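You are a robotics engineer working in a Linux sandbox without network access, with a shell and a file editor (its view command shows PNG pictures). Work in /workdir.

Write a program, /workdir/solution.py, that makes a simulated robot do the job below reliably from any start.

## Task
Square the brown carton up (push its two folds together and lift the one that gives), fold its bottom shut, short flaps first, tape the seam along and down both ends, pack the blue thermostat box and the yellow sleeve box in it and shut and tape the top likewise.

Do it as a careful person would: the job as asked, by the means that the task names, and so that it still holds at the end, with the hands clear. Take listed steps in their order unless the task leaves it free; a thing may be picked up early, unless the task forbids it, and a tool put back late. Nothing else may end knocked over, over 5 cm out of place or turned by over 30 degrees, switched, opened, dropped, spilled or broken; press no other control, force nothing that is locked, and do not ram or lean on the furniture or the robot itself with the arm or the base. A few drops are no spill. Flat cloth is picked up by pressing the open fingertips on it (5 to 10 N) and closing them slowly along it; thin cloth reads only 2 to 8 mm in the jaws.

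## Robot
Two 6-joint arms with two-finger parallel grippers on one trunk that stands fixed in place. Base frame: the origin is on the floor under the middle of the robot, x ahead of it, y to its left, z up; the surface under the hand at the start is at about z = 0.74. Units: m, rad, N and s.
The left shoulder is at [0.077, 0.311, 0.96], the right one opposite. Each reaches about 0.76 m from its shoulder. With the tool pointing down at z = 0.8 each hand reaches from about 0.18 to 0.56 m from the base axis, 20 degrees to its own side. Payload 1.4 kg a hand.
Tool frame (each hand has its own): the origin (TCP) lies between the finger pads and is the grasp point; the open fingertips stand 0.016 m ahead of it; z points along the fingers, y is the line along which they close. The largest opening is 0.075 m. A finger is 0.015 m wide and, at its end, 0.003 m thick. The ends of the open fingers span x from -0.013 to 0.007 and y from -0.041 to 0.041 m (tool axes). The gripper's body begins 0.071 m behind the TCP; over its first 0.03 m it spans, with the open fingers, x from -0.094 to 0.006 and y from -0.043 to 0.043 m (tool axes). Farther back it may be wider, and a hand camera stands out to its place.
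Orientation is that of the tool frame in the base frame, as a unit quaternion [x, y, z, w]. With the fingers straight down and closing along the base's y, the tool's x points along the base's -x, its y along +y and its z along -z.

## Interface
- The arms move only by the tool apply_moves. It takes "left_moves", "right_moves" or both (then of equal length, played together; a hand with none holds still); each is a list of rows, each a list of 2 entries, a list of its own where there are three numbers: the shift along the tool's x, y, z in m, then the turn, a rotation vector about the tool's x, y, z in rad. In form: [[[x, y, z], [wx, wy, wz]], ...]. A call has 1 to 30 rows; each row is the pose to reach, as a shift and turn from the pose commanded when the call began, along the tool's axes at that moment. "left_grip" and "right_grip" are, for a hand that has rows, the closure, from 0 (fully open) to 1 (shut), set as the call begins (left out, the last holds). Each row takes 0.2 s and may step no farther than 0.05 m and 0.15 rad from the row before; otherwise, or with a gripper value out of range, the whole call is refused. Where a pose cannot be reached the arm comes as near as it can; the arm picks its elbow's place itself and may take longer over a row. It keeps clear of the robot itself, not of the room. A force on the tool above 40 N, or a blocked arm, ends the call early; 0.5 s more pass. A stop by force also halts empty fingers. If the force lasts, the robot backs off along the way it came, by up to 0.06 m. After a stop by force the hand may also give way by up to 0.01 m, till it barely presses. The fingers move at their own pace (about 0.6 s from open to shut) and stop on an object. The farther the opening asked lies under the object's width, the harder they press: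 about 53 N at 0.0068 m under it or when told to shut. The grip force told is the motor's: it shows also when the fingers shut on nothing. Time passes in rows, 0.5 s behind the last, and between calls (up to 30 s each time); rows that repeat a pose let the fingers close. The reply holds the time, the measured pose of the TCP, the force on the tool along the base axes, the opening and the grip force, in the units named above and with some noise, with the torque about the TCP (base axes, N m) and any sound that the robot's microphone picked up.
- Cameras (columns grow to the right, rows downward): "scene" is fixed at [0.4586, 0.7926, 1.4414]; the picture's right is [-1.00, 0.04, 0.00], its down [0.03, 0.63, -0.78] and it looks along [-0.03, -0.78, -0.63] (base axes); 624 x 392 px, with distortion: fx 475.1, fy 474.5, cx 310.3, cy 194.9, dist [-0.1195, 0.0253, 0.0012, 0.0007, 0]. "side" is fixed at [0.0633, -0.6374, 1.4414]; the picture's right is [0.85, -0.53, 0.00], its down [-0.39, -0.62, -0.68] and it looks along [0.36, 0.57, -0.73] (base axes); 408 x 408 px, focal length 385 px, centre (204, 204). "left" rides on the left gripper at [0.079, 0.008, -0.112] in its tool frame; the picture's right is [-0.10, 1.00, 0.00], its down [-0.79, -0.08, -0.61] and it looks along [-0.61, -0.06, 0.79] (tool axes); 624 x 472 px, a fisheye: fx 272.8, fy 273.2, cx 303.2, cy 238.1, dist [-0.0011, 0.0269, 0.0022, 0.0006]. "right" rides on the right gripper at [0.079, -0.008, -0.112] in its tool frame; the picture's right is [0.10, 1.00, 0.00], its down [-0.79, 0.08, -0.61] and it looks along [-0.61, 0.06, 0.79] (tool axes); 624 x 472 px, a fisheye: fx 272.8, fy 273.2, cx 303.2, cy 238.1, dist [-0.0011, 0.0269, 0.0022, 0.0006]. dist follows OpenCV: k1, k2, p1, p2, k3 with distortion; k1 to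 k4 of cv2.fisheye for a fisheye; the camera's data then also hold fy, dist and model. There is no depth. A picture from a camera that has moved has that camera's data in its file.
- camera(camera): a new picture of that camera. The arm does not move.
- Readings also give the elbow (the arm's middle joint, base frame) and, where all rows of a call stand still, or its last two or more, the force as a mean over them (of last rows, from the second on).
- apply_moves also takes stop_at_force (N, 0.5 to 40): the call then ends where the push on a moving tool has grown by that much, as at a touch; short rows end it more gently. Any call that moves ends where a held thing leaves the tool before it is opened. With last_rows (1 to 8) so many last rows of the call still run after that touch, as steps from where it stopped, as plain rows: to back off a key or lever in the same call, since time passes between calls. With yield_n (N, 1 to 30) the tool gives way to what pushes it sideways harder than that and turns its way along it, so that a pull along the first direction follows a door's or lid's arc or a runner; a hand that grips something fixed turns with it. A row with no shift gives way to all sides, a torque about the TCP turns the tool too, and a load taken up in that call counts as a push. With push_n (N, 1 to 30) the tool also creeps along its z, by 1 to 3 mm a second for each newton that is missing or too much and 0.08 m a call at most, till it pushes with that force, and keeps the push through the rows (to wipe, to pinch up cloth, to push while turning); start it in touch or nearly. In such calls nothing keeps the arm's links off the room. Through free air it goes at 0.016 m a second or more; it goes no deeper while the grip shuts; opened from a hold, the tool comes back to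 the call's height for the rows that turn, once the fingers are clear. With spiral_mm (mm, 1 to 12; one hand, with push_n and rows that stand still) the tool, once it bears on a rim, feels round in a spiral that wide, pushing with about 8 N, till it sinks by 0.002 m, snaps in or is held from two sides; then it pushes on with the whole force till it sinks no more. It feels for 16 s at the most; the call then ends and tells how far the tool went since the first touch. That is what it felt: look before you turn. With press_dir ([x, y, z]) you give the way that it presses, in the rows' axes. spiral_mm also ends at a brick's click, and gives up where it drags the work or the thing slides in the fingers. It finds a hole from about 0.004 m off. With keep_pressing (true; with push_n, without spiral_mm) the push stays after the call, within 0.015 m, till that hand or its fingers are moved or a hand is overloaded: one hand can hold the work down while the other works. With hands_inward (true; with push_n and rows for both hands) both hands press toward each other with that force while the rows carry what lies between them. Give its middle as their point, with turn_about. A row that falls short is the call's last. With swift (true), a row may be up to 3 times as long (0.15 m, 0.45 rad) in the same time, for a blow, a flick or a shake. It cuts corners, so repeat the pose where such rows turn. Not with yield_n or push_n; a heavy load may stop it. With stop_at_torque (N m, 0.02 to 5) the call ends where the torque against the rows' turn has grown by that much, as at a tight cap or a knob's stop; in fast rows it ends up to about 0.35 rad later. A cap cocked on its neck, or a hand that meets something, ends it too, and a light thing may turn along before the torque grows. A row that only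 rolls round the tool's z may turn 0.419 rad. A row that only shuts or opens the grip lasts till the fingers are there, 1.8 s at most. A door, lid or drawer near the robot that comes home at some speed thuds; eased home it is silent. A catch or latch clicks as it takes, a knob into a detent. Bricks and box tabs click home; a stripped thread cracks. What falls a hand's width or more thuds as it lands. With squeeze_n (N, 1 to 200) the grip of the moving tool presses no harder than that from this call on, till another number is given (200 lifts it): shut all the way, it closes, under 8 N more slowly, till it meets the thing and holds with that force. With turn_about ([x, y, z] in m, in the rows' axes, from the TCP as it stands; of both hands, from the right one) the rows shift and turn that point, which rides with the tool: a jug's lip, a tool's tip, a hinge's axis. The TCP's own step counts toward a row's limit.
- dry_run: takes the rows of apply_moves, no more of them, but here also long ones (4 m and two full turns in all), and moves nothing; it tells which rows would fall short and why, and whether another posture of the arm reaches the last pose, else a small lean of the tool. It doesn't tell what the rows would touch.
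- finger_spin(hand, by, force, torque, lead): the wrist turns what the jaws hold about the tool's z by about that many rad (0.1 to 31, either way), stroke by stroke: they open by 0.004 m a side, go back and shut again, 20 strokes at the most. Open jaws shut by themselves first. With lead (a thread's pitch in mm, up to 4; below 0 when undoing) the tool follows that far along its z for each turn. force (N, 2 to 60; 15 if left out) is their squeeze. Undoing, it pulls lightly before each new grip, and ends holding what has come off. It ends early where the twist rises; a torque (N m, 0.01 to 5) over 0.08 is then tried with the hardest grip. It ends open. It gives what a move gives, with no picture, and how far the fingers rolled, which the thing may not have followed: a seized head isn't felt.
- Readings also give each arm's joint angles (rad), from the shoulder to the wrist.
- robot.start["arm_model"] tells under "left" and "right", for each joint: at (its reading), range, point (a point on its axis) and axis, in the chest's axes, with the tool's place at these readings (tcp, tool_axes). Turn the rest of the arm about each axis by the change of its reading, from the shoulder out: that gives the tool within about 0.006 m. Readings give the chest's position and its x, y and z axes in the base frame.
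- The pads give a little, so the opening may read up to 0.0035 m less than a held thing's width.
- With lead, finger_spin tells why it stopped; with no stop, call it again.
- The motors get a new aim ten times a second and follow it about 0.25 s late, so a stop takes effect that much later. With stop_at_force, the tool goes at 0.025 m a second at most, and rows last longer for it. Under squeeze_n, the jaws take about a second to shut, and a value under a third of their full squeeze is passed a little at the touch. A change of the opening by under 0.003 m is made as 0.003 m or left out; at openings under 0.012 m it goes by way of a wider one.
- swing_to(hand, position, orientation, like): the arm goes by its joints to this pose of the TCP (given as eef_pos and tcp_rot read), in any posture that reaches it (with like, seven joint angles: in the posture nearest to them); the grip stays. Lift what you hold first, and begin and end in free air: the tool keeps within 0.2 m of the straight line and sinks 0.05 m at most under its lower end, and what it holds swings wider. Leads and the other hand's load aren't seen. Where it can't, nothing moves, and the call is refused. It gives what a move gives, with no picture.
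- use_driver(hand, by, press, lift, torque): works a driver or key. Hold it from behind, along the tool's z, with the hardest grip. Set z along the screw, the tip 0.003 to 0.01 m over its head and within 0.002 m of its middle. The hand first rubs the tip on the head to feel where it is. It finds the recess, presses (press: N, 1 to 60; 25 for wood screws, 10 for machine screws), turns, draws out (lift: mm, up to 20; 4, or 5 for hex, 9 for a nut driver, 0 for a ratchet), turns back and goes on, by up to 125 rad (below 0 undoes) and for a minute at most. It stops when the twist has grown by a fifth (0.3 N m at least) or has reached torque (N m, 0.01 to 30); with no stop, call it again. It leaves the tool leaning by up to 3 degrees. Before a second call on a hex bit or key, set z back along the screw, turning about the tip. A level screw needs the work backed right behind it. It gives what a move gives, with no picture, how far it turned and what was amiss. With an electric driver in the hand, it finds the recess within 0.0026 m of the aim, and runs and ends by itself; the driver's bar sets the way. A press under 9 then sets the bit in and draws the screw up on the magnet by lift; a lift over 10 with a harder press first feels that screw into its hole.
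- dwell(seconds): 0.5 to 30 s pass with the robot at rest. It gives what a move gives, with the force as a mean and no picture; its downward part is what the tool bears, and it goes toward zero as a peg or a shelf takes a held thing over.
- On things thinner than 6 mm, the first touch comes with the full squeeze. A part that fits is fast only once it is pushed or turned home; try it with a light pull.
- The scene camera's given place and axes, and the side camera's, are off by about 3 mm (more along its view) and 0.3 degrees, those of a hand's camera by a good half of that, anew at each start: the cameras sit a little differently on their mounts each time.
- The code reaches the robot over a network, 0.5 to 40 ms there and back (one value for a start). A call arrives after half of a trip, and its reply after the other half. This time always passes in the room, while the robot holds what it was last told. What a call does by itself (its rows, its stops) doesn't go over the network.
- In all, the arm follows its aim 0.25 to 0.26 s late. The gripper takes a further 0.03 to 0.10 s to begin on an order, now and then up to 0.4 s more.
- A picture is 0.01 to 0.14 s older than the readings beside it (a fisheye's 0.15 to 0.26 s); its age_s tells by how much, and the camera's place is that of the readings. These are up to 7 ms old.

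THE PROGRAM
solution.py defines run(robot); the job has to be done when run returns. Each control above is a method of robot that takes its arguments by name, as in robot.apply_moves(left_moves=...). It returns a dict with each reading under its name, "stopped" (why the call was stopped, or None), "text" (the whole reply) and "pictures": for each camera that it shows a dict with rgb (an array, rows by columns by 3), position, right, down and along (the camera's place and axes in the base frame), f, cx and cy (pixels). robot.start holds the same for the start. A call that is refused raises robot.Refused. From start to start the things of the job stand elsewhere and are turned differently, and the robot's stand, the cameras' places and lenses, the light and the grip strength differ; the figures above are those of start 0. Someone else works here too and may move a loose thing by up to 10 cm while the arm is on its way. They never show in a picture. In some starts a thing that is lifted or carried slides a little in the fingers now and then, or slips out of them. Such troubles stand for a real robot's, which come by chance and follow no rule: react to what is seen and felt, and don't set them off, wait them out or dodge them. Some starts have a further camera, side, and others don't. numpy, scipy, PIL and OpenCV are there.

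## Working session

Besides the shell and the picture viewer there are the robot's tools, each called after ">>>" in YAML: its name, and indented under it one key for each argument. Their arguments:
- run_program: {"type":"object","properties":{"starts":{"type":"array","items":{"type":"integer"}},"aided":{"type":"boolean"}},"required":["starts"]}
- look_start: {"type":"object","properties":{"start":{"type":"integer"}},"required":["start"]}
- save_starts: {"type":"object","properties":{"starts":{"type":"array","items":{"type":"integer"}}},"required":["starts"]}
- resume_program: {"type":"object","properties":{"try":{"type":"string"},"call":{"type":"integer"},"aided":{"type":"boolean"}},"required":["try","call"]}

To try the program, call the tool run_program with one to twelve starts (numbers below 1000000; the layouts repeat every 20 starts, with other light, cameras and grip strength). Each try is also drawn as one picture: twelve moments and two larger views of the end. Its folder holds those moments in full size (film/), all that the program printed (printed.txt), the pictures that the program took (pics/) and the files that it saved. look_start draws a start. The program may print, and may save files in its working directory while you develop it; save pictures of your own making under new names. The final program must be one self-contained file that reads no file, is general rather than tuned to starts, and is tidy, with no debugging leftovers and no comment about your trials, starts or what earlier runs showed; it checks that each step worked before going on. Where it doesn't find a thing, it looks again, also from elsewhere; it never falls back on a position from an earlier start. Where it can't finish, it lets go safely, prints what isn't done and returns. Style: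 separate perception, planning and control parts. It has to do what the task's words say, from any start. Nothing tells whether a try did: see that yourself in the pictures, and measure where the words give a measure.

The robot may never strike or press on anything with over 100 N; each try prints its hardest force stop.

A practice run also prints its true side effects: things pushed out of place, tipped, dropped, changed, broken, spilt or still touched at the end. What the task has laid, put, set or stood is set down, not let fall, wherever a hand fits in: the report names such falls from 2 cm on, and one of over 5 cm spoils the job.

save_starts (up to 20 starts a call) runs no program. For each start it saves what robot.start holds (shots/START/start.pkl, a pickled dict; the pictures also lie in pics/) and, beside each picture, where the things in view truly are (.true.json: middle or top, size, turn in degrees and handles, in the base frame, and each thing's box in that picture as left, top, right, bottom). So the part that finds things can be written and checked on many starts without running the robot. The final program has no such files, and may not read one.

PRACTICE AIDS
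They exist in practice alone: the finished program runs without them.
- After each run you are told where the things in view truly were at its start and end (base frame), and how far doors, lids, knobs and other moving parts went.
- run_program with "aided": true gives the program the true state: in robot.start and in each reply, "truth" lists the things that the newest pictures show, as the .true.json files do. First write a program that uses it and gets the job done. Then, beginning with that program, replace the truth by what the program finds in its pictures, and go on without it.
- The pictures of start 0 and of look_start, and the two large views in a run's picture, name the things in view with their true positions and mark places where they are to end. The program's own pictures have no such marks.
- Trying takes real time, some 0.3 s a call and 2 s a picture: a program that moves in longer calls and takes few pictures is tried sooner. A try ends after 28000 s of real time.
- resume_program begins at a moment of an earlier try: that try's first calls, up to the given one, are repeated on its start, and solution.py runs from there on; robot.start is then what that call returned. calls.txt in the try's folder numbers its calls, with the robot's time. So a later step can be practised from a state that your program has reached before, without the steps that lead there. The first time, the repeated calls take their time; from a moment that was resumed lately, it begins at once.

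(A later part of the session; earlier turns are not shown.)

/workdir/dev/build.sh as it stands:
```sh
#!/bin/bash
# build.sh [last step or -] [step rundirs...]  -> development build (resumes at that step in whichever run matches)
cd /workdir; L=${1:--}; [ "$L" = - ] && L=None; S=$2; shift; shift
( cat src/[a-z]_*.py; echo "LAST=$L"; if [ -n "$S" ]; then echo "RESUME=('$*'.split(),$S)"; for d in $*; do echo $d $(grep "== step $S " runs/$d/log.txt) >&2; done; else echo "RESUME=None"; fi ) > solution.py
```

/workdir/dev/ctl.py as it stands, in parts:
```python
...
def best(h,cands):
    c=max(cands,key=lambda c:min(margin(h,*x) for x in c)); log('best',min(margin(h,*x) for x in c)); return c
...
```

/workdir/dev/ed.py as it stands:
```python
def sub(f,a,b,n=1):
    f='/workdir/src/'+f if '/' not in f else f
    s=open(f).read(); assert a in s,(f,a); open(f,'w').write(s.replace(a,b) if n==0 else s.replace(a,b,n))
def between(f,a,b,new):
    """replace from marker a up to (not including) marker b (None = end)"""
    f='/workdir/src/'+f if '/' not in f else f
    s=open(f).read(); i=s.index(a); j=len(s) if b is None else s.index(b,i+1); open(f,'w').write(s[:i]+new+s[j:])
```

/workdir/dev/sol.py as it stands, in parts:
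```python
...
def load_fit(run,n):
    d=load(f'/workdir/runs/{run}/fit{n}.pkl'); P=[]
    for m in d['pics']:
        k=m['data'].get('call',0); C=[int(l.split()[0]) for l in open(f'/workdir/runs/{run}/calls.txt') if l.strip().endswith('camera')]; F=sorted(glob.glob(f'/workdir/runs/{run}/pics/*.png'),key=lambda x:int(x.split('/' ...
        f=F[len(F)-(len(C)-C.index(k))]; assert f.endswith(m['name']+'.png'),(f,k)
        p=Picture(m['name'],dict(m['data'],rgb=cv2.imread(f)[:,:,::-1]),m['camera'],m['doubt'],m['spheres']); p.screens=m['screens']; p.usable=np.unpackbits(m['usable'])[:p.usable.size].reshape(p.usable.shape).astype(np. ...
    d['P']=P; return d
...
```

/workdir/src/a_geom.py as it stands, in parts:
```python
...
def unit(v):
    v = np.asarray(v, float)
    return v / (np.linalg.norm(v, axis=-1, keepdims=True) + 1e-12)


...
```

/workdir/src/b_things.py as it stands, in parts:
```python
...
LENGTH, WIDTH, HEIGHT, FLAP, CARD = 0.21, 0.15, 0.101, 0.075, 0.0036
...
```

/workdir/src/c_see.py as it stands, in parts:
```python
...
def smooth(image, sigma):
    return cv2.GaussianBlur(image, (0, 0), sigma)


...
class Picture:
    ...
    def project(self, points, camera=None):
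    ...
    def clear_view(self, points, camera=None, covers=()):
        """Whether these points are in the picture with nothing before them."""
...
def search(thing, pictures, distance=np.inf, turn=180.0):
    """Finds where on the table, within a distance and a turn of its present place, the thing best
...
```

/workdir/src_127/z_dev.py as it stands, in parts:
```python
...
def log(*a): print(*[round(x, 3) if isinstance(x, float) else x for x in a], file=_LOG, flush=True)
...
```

```bash
cd /workdir && cat dev/tp; cat dev/sp; grep -n "def tape_contrast" -B22 -A32 src/c_see.py
```

```text
#!/usr/bin/env python3
# tp RUNDIR... -> v/a.png : the pictures of the tape checks, one row per try
import sys, glob, os, cv2, numpy as np
rows = []
def crop(f, w=230, h=190, scene=False):
    im = cv2.imread(f); b, g, r = np.log(np.moveaxis(cv2.GaussianBlur(im, (0, 0), 1).astype(float), -1, 0) + 4)
    warm = r - b; warm -= np.median(warm); green = g - (r + b) / 2; green -= np.median(green)
    m = ((warm > .27) & (np.abs(green - .045) < .14)).astype(np.uint8)
    if scene: m[:60] = 0; m[:, :150] = 0; m[:, 480:] = 0
    m = cv2.morphologyEx(m, cv2.MORPH_OPEN, np.ones((9, 9)))
    n, lab, st, cen = cv2.connectedComponentsWithStats(m)
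    if n < 2: return cv2.resize(im, (w, h))
    k = 1 + np.argmax(st[1:, 4] / (1 + (np.linalg.norm(cen[1:] - [im.shape[1] / 2, im.shape[0] * .38], axis=1) / 90) ** 2)); x, y, W, H = st[k, :4]
    s = max(W / w, H / h) * 1.15
    return cv2.warpAffine(im, np.array([[1 / s, 0, w / 2 - (x + W / 2) / s], [0, 1 / s, h / 2 - (y + H / 2) / s]]), (w, h), flags=cv2.INTER_CUBIC)
for d in sys.argv[1:]:
    d = d if os.path.isdir(d) else '/workdir/runs/' + d
    P = sorted((int(os.path.basename(f).split('_')[0]), os.path.basename(f).split('_')[1][:-4], f) for f in glob.glob(d + '/pics/*.png'))
    hits = [(a, b, c) for a, b, c in zip(P, P[1:], P[2:]) if (a[1], b[1], c[1]) == ('left', 'right', 'scene') and 1 < b[0] - a[0] < 6 and c[0] == b[0] + 1 and a[0] > 120]
    print(d, [h[0][0] for h in hits])
    groups = []
    for h in hits:
        if not groups or h[0][0] - groups[-1][0][0] > 14: groups.append(h)
    if len(groups) > 2: k = int(np.argmax(np.diff([g[0][0] for g in groups]))); groups = [groups[k], groups[-1]]
    ims = [crop(p[2], scene=p[1] == 'scene') for h in groups for p in h]
    ims += [np.zeros((190, 230, 3), np.uint8)] * (6 - len(ims))
    row = np.hstack(ims); cv2.putText(row, d.split('start')[-1], (3, 16), 0, .55, (0, 0, 255), 2); rows.append(row)
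cv2.imwrite('/workdir/v/a.png', np.vstack(rows))
#!/bin/bash
rm -f /workdir/v/a.png; ( echo "exec(open('/workdir/dev/sol.py').read())"; cat ) > /tmp/s2.py; OMP_NUM_THREADS=1 python3 /tmp/s2.py "$@"
373-        return np.array([(lookup(evidence, picture.project(world)) * signs).mean(axis=1)
374-                         for picture, evidence in zip(pictures, maps)])
375-
376-    places = [np.array([[thing.x, thing.y, thing.yaw]])]
377-    for picture, evidence in zip(pictures, maps):
378-        pixels = np.argwhere(evidence > 0.3)[:, ::-1]
379-        if len(pixels):
380-            yaws = thing.yaw + rng.uniform(-turn, turn, 8000)
381-            picks = rng.choice(np.flatnonzero(signs > 0), len(yaws))
382-            probes = offsets(yaws)[np.arange(len(yaws)), picks]
383-            spots = picture.on_level(rng.choice(pixels, len(yaws)), probes[:, 2]) - probes
384-            places.append(allowed(np.column_stack([spots[:, :2], yaws]))[:700])
385-    places = np.vstack(places)
386-    for spread in (1, 0.6, 0.3, 0.15):
387-        best = places[np.argsort(-agreement(places).sum(axis=0))[:int(60 * spread)]]
388-        scatter = rng.normal(size=(500, 3)) * spread * [0.015, 0.015, 8]
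389-        places = np.vstack([best, allowed(rng.choice(best, 500) + scatter)])
390-    scores = agreement(places)
391-    best = np.argmax(scores.sum(axis=0))
392-    return thing.but(**dict(zip(("x", "y", "yaw"), places[best]))), scores[:, best]
393-
394-
395:def tape_contrast(carton, pictures, tail):
396-    """How much more orange than the card beside it the tape's track looks, at stations along the
397-    seam and so far down both ends. It is minus infinity where no picture shows a station."""
398-    ends = [((0, side * (LENGTH / 2 + CARD), -depth), side * Y)
399-            for side, depth in product((-1, 1), np.linspace(0.012, tail, 3))]
400-    seam = [((0, y, CARD / 2), Z) for y in np.linspace(-0.095, 0.095, 11)]
401-    stations, normals = np.swapaxes(ends + seam, 0, 1)
402-    rim, best = carton.rim, -np.inf
403-    for picture, side in product(pictures, (1, -1)):
404-        tape, card = (rim @ (stations + side * across * X) for across in (0.01, 0.045))
405-        facing = (unit(picture.camera.p - tape) @ rim.R * normals).sum(axis=1) > 0.4
406-        seen = facing & picture.clear_view(tape) & picture.clear_view(card)
407-        warmth = lookup(smooth(picture.warm, 1.2), picture.project(np.array([tape, card])))
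408-        best = np.maximum(best, np.where(seen, warmth[0] - warmth[1], -np.inf))
409-    return best
```

```bash
cd /workdir && cat dev/sol.py | cut -c1-220 | head -50
```

```text
# loads the built solution for offline use:  exec(open('/workdir/dev/sol.py').read())
import os,pickle,glob,json,time
os.makedirs('/tmp/w',exist_ok=True); os.chdir('/tmp/w')
exec(compile(open('/workdir/solution.py').read(),'/workdir/solution.py','exec'))
_s=open('/workdir/dev/lib.py').read(); exec(_s[_s.index('def rq('):])
def log(*a): print(*a)
def load(f): return _U(open(f,'rb')).load()
def load_fit(run,n):
    d=load(f'/workdir/runs/{run}/fit{n}.pkl'); P=[]
    for m in d['pics']:
        k=m['data'].get('call',0); C=[int(l.split()[0]) for l in open(f'/workdir/runs/{run}/calls.txt') if l.strip().endswith('camera')]; F=sorted(glob.glob(f'/workdir/runs/{run}/pics/*.png'),key=lambda x:int(x.split('/'
        f=F[len(F)-(len(C)-C.index(k))]; assert f.endswith(m['name']+'.png'),(f,k)
        p=Picture(m['name'],dict(m['data'],rgb=cv2.imread(f)[:,:,::-1]),m['camera'],m['doubt'],m['spheres']); p.screens=m['screens']; p.usable=np.unpackbits(m['usable'])[:p.usable.size].reshape(p.usable.shape).astype(np.
    d['P']=P; return d
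def show_fits(items,cols=3,scale=.8,only=None):
    ims=[]
    for run,n in items:
        d=load_fit(run,n)
        ims+=[label(draw(p,d['thing'].blocks(),c,scale,mask=False),f"{run[:3]}/{run.split('start')[1]} fit{n} {p.name}") for p,c in zip(d['P'],d['cameras']) if not only or p.name in only]
    sheet(ims,cols)

def why(rooms, ways):
    B=[]
    for h,way in ways.items():
        r=rooms[h]; q=np.array([r.arm.joints(p) for p in way]); M=np.minimum(q-JOINT_LOW,JOINT_HIGH-q); i,j=np.unravel_index(M.argmin(),M.shape)
        C,R=r.arm.spheres(q,r.tool_spheres); B.append((C,R)); o=f'{h}: margin {M.min():.2f} (pose {i} joint {j})'
        G={'shelf':SHELF.distance(C)-R,'table':C[...,2]-TABLE+.025-R}
        Ci,Ri=r.true_and_reckoned(q)[1]; G['mastI']=MAST_ZONE.distance(Ci)-Ri; G['shelfI']=SHELF.distance(Ci)-Ri
        if r.blocks: G['blocks']=np.min([b.distance(C) for b in r.blocks],axis=0)-R
        for n,g in G.items(): i,j=np.unravel_index(g.argmin(),g.shape); o+=f' {n} {g.min():.3f} (p{i} s{j})'
        print(o)
    if len(B)==2:
        (a,ra),(b,rb)=B; d=np.linalg.norm(a[:,:,None]-b[:,None],axis=-1)-ra[:,None]-rb; print('arms %.3f'%d.min(),np.unravel_index(d.argmin(),d.shape))

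def tape_why(cell,carton):
    held = Gun(origin=Pose()).at(WORKING_GRASP.inv())
    rooms = {"left": cell.room("left", ["carton"], 0.0, alone=True), "right": cell.room("right", ["carton"], 0.022, held, alone=True)}
    first = roller_way(carton, held, [WAITING, ONTO_FIRST_END[0], FIRST_HALF[-2]])
    last = roller_way(carton, held, [*SECOND_HALF[:2], SECOND_HALF[4], SECOND_HALF[-1], *CUTTING, *LEAVING])
    left = [holding(carton, 0.075)] + [holding(carton, 0)] * 2 + [keeping(carton, 0)] * len(last)
    why(rooms, {"left": left, "right": first + last})
    q={h:np.array([rooms[h].arm.joints(p) for p in w]) for h,w in {"left": left, "right": first + last}.items()}
    print('  between',rooms['left'].gap_to(q['left'],rooms['right'],q['right']))
def pic(run,k):
    C=[int(l.split()[0]) for l in open(f'/workdir/runs/{run}/calls.txt') if l.strip().endswith('camera')]; F=sorted(glob.glob(f'/workdir/runs/{run}/pics/*.png'),key=lambda x:int(x.split('/')[-1].split('_')[0]))
    return F[len(F)-(len(C)-C.index(k))]
```

```bash
cd /workdir && cat > dev/tape_off.py <<'EOF'
# tape_off LO [HI]: the tape's offset from the seam, read from the pictures of the tape checks
import glob,re,sys
np.set_printoptions(precision=0,suppress=True,linewidth=170)
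lo=int(sys.argv[1]); hi=int(sys.argv[2]) if len(sys.argv)>2 else 999
xs=np.arange(-70,70.1,1)*1e-3; ys=np.arange(-110,110.1,1)*1e-3; out=[]
for f in sorted(glob.glob('/workdir/runs/*/log.txt')):
    r=f.split('/')[3]
    try: k=int(r.split('_')[0])
    except: continue
    if not lo<=k<=hi: continue
    L=open(f).read().split('\n'); n=0; last=None
    for i,l in enumerate(L):
        if l.startswith('== step'): n=0; R=[]
        if 'roller [' in l: n+=1; R.append(float(re.search(r'-?\d+\.',l)[0]))
        m=re.search(r'fit(\d+) carton',l)
        if m: last=int(m[1])
        if l.startswith('tape [') and n==7:
            n=99
            try: d=load_fit(r,last)
            except Exception as e: continue
            rim=d['thing'].rim; G=rim@np.array([[x,y,CARD/2] for y in ys for x in xs])
            p,c=[(p,c) for p,c in zip(d['P'],d['cameras']) if p.name=='scene'][-1]; p.camera=c
            px=p.project(G).reshape(len(ys),len(xs),2).astype(np.float32)
            W=cv2.remap(smooth(p.warm,.8).astype(np.float32),px[...,0],px[...,1],cv2.INTER_LINEAR); I=cv2.remap(p.data['rgb'],px[...,0],px[...,1],cv2.INTER_CUBIC)
            off=[]
            for y in range(15,210,19):
                w=W[y-6:y+7].mean(0); s=[w[a-24:a+25].mean()-(w[a-34:a-24].mean()+w[a+25:a+35].mean())/2 for a in range(45,96)]
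                off.append(np.argmax(s)-25 if max(s)>.08 else np.nan)
            out.append((r,np.array(off),np.array(R),I))
O=np.array([o[1] for o in out]); print(len(O)); print('mean',np.round(np.nanmean(O,0),1).tolist()); print('sd',np.round(np.nanstd(O,0),1).tolist())
out.sort(key=lambda o:-np.nanmax(np.abs(np.r_[o[1],0])))
for o in out[:14]: print(o[0][:3],o[0][-4:],o[1],o[2])
cv2.imwrite('/workdir/v/a.png',cv2.resize(np.vstack([np.hstack([o[3][...,::-1] for o in (out*14)[k:k+7]]) for k in (0,7)]),None,fx=1.4,fy=1.4))
EOF
dev/sp 95 < dev/tape_off.py
```

```text
68
mean [0.8, 1.2, -0.5, 0.3, -0.5, -0.1, -0.2, -0.5, -0.7, 0.1, 0.1]
sd [3.0, 4.2, 6.5, 4.5, 5.0, 3.7, 3.5, 4.2, 4.9, 4.2, 4.3]
102 3029 [ nan  nan -25. -25. -25. -25. -24. -24. -24. -23. -22.] [-1.  1. -0.  4. -4. -0.  2.]
102 3031 [  4.   3.   3.   2.   2.   2.  -3. -16. -25.  nan  nan] [-0.  1.  2.  6. -3.  1.  2.]
118 4010 [  1.  -1. -25.  nan  nan  nan  nan  nan  nan  17.  nan] [ -3.   0.  -2.  -2. -10.  -6.  -3.]
118 4018 [  1.   0.   0.   0. -25.  nan  nan  nan  nan  nan  nan] [-1.  1.  3. -4. -9. -6. -4.]
102 3024 [nan 22. nan nan nan nan nan nan nan nan nan] [7. 5. 3. 4. 1. 5. 6.]
102 3031 [  1.  -6. -22.  nan  nan  nan  nan  nan  nan  nan  nan] [-3.  0. -0. -2. -3. -2.  0.]
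118 4011 [19. 21. 22. nan nan nan -1. -1. -1. -1. -1.] [-2.  1.  1.  1. -5. -2.  1.]
118 4013 [nan nan nan 19.  1.  2.  3.  4.  5.  5.  7.] [-2. -1. -1.  1. -5. -1.  1.]
130 6027 [ 0  0  1  0  1  0  1  1  0  2 14] [-1. -1. -2.  3. -4. -0.  5.]
118 4011 [ nan  nan  nan  nan  -3.  -2.  -1.   0.   0.  -5. -11.] [-0.  1.  1.  1. -5. -3.  3.]
118 4024 [ 0.  1.  1. nan nan nan nan nan nan nan  7.] [4. 7. 6. 2. 3. 1. 3.]
129 6002 [-6  0  0  0  1  1  0  1  0  0  0] [10. 12. 10.  8.  7. 12. 13.]
129 6002 [nan nan -5. -2. -2. -2. -2. -2. -2. -2. -2.] [3. 8. 5. 8. 2. 5. 9.]
102 3033 [ 4. nan nan nan nan nan nan nan nan nan -3.] [ 0.  1. -3. -2. -5. -3.  1.]
```

View /workdir/v/a.png

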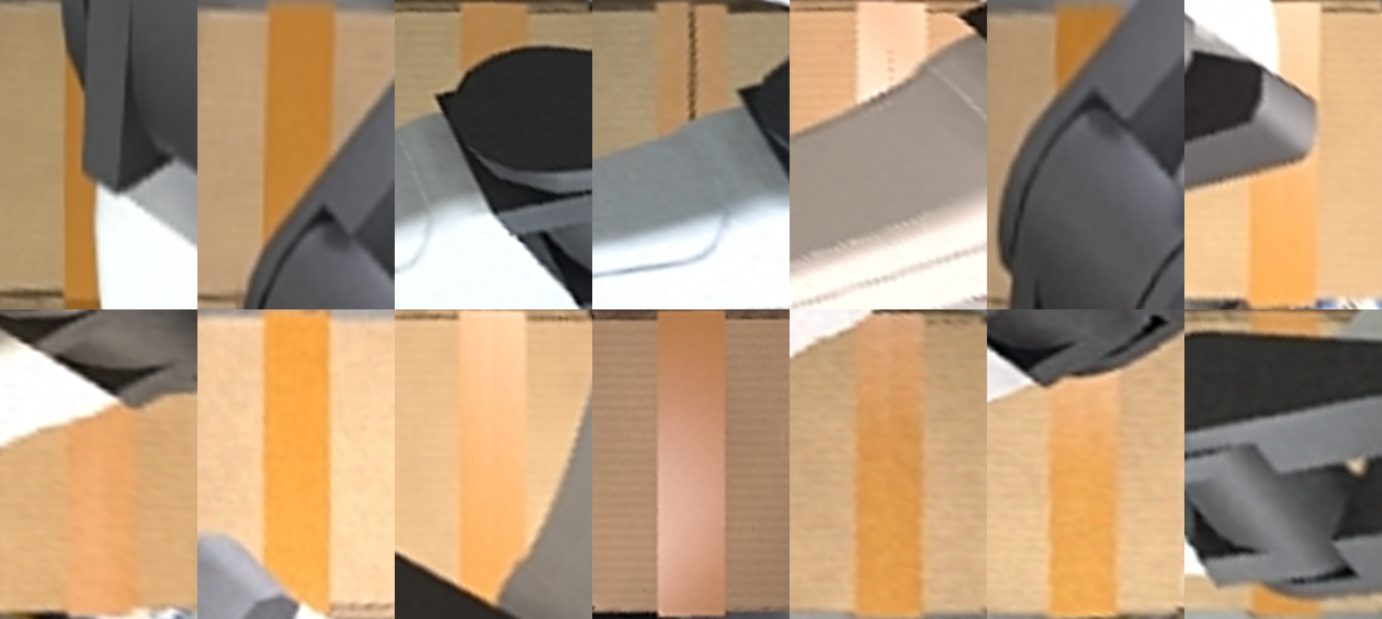

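```bash
cd /workdir && python3 - <<'EOF'
exec(open('dev/ed.py').read())
between('/workdir/dev/tape_off.py',"            p,c=[(p,c)","O=np.array",'''            best=None
            for p,c in zip(d['P'],d['cameras']):
                p.camera=c
                if unit(c.p-rim.p)[2]<.4: continue
                px=p.project(G).reshape(len(ys),len(xs),2).astype(np.float32)
                W=cv2.remap(smooth(p.warm,.8).astype(np.float32),px[...,0],px[...,1],cv2.INTER_LINEAR); I=cv2.remap(p.data['rgb'],px[...,0],px[...,1],cv2.INTER_CUBIC)
                off=[]
                for y in range(15,210,19):
                    w=W[y-6:y+7].mean(0); s=[w[a-24:a+25].mean()-(w[a-34:a-24].mean()+w[a+25:a+35].mean())/2 for a in range(45,96)]
                    off.append(np.argmax(s)-25. if max(s)>.1 and p.clear_view(rim@np.array([[x,ys[y],CARD/2] for x in (-.04,0,.04)])).all() else np.nan)
                if best is None or np.isfinite(off).sum()>np.isfinite(best[1]).sum(): best=(r,np.array(off),np.array(R),I)
            out.append(best)
''')
EOF
dev/sp 95 < dev/tape_off.py
```

```text
68
mean [0.5, 0.4, 0.4, 0.6, 0.5, 0.3, 0.4, 0.4, 0.3, 0.4, 0.5]
sd [1.0, 1.2, 0.9, 1.6, 0.9, 1.0, 1.1, 1.2, 1.1, 1.3, 1.6]
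102 3024 [nan nan nan 11.  3.  2.  2.  1.  1.  1.  1.] [7. 5. 3. 4. 1. 5. 6.]
118 4024 [ 0.  1.  1. nan nan nan nan nan nan nan  7.] [4. 7. 6. 2. 3. 1. 3.]
102 3027 [nan nan nan nan nan nan  5.  5.  5.  6.  6.] [ 4.  5.  5. 12.  1.  5.  8.]
102 3031 [ 1. -6. nan nan nan nan nan nan nan nan nan] [-3.  0. -0. -2. -3. -2.  0.]
102 3026 [ 3.  2.  2.  2.  1.  1.  1.  0.  0. -1. -1.] [-1.  1.  0.  4. -4. -0.  1.]
102 3030 [1. 1. 2. 2. 2. 2. 2. 3. 2. 2. 3.] [ 3.  4.  0.  2. -1.  1.  6.]
102 3034 [nan nan nan nan nan nan nan nan -2. -3. -2.] [-1.  1. -3.  3. -5. -5. -1.]
102 3034 [2. 2. 2. 2. 2. 2. 3. 3. 3. 3. 3.] [ 2.  2.  1. 11. -6.  1.  7.]
102 3024 [2. 1. 1. 1. 1. 1. 1. 1. 1. 1. 1.] [ 3.  2. -1.  4. -1. -3.  1.]
102 3025 [2. 1. 1. 1. 1. 1. 1. 1. 1. 1. 1.] [-3.  2.  2. -1.  0.  4.  5.]
102 3026 [ 2.  1.  2.  1.  2.  2.  1.  1.  1.  2. nan] [-1.  1. -3. -1. -7. -3.  1.]
102 3027 [nan nan nan nan nan nan  2.  2.  2.  2.  2.] [-3.  1.  1.  4. -3. -1.  4.]
102 3031 [ 2.  2.  1.  1.  1.  0.  0. -1. -1. -1. -2.] [-0.  1.  2.  6. -3.  1.  2.]
102 3032 [ 2.  1.  1.  0.  0.  0.  0.  0. -1. -1. -1.] [ 1.  4.  1.  0. -1. -1.  2.]
```

View /workdir/v/a.png

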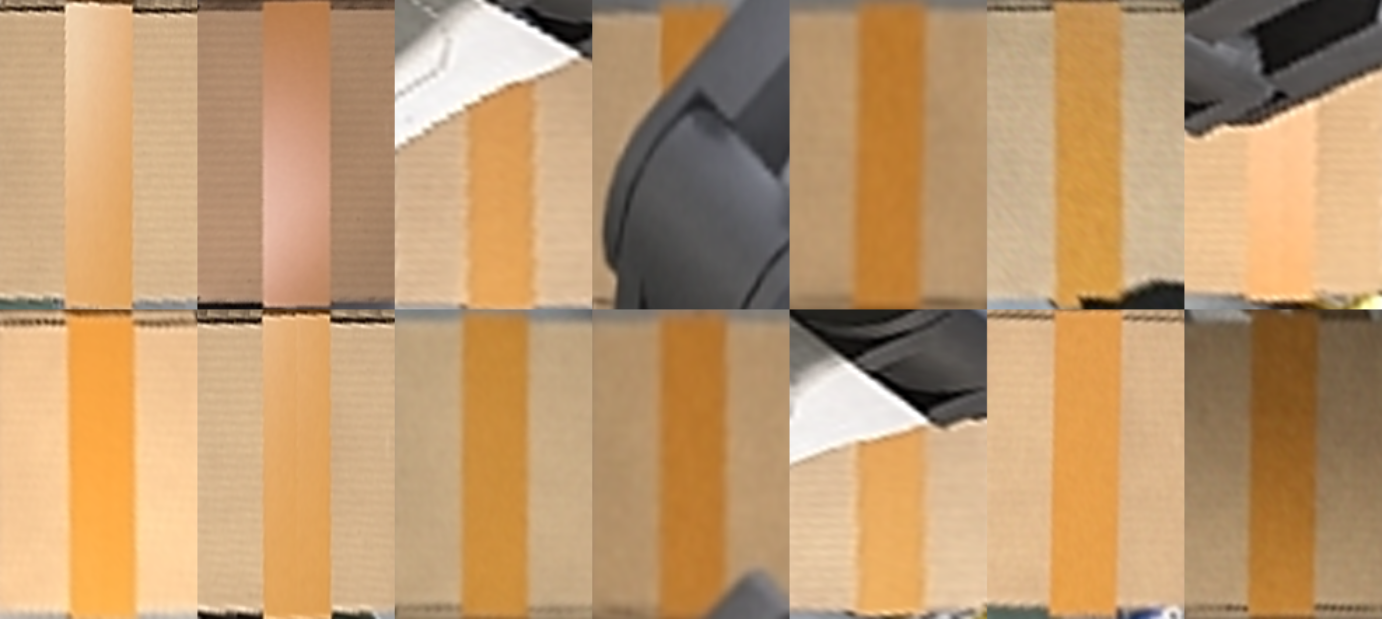

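```bash
cd /workdir && dev/build.sh - && python3 -m py_compile solution.py && grep -c INJECT solution.py
```

```text
1
```

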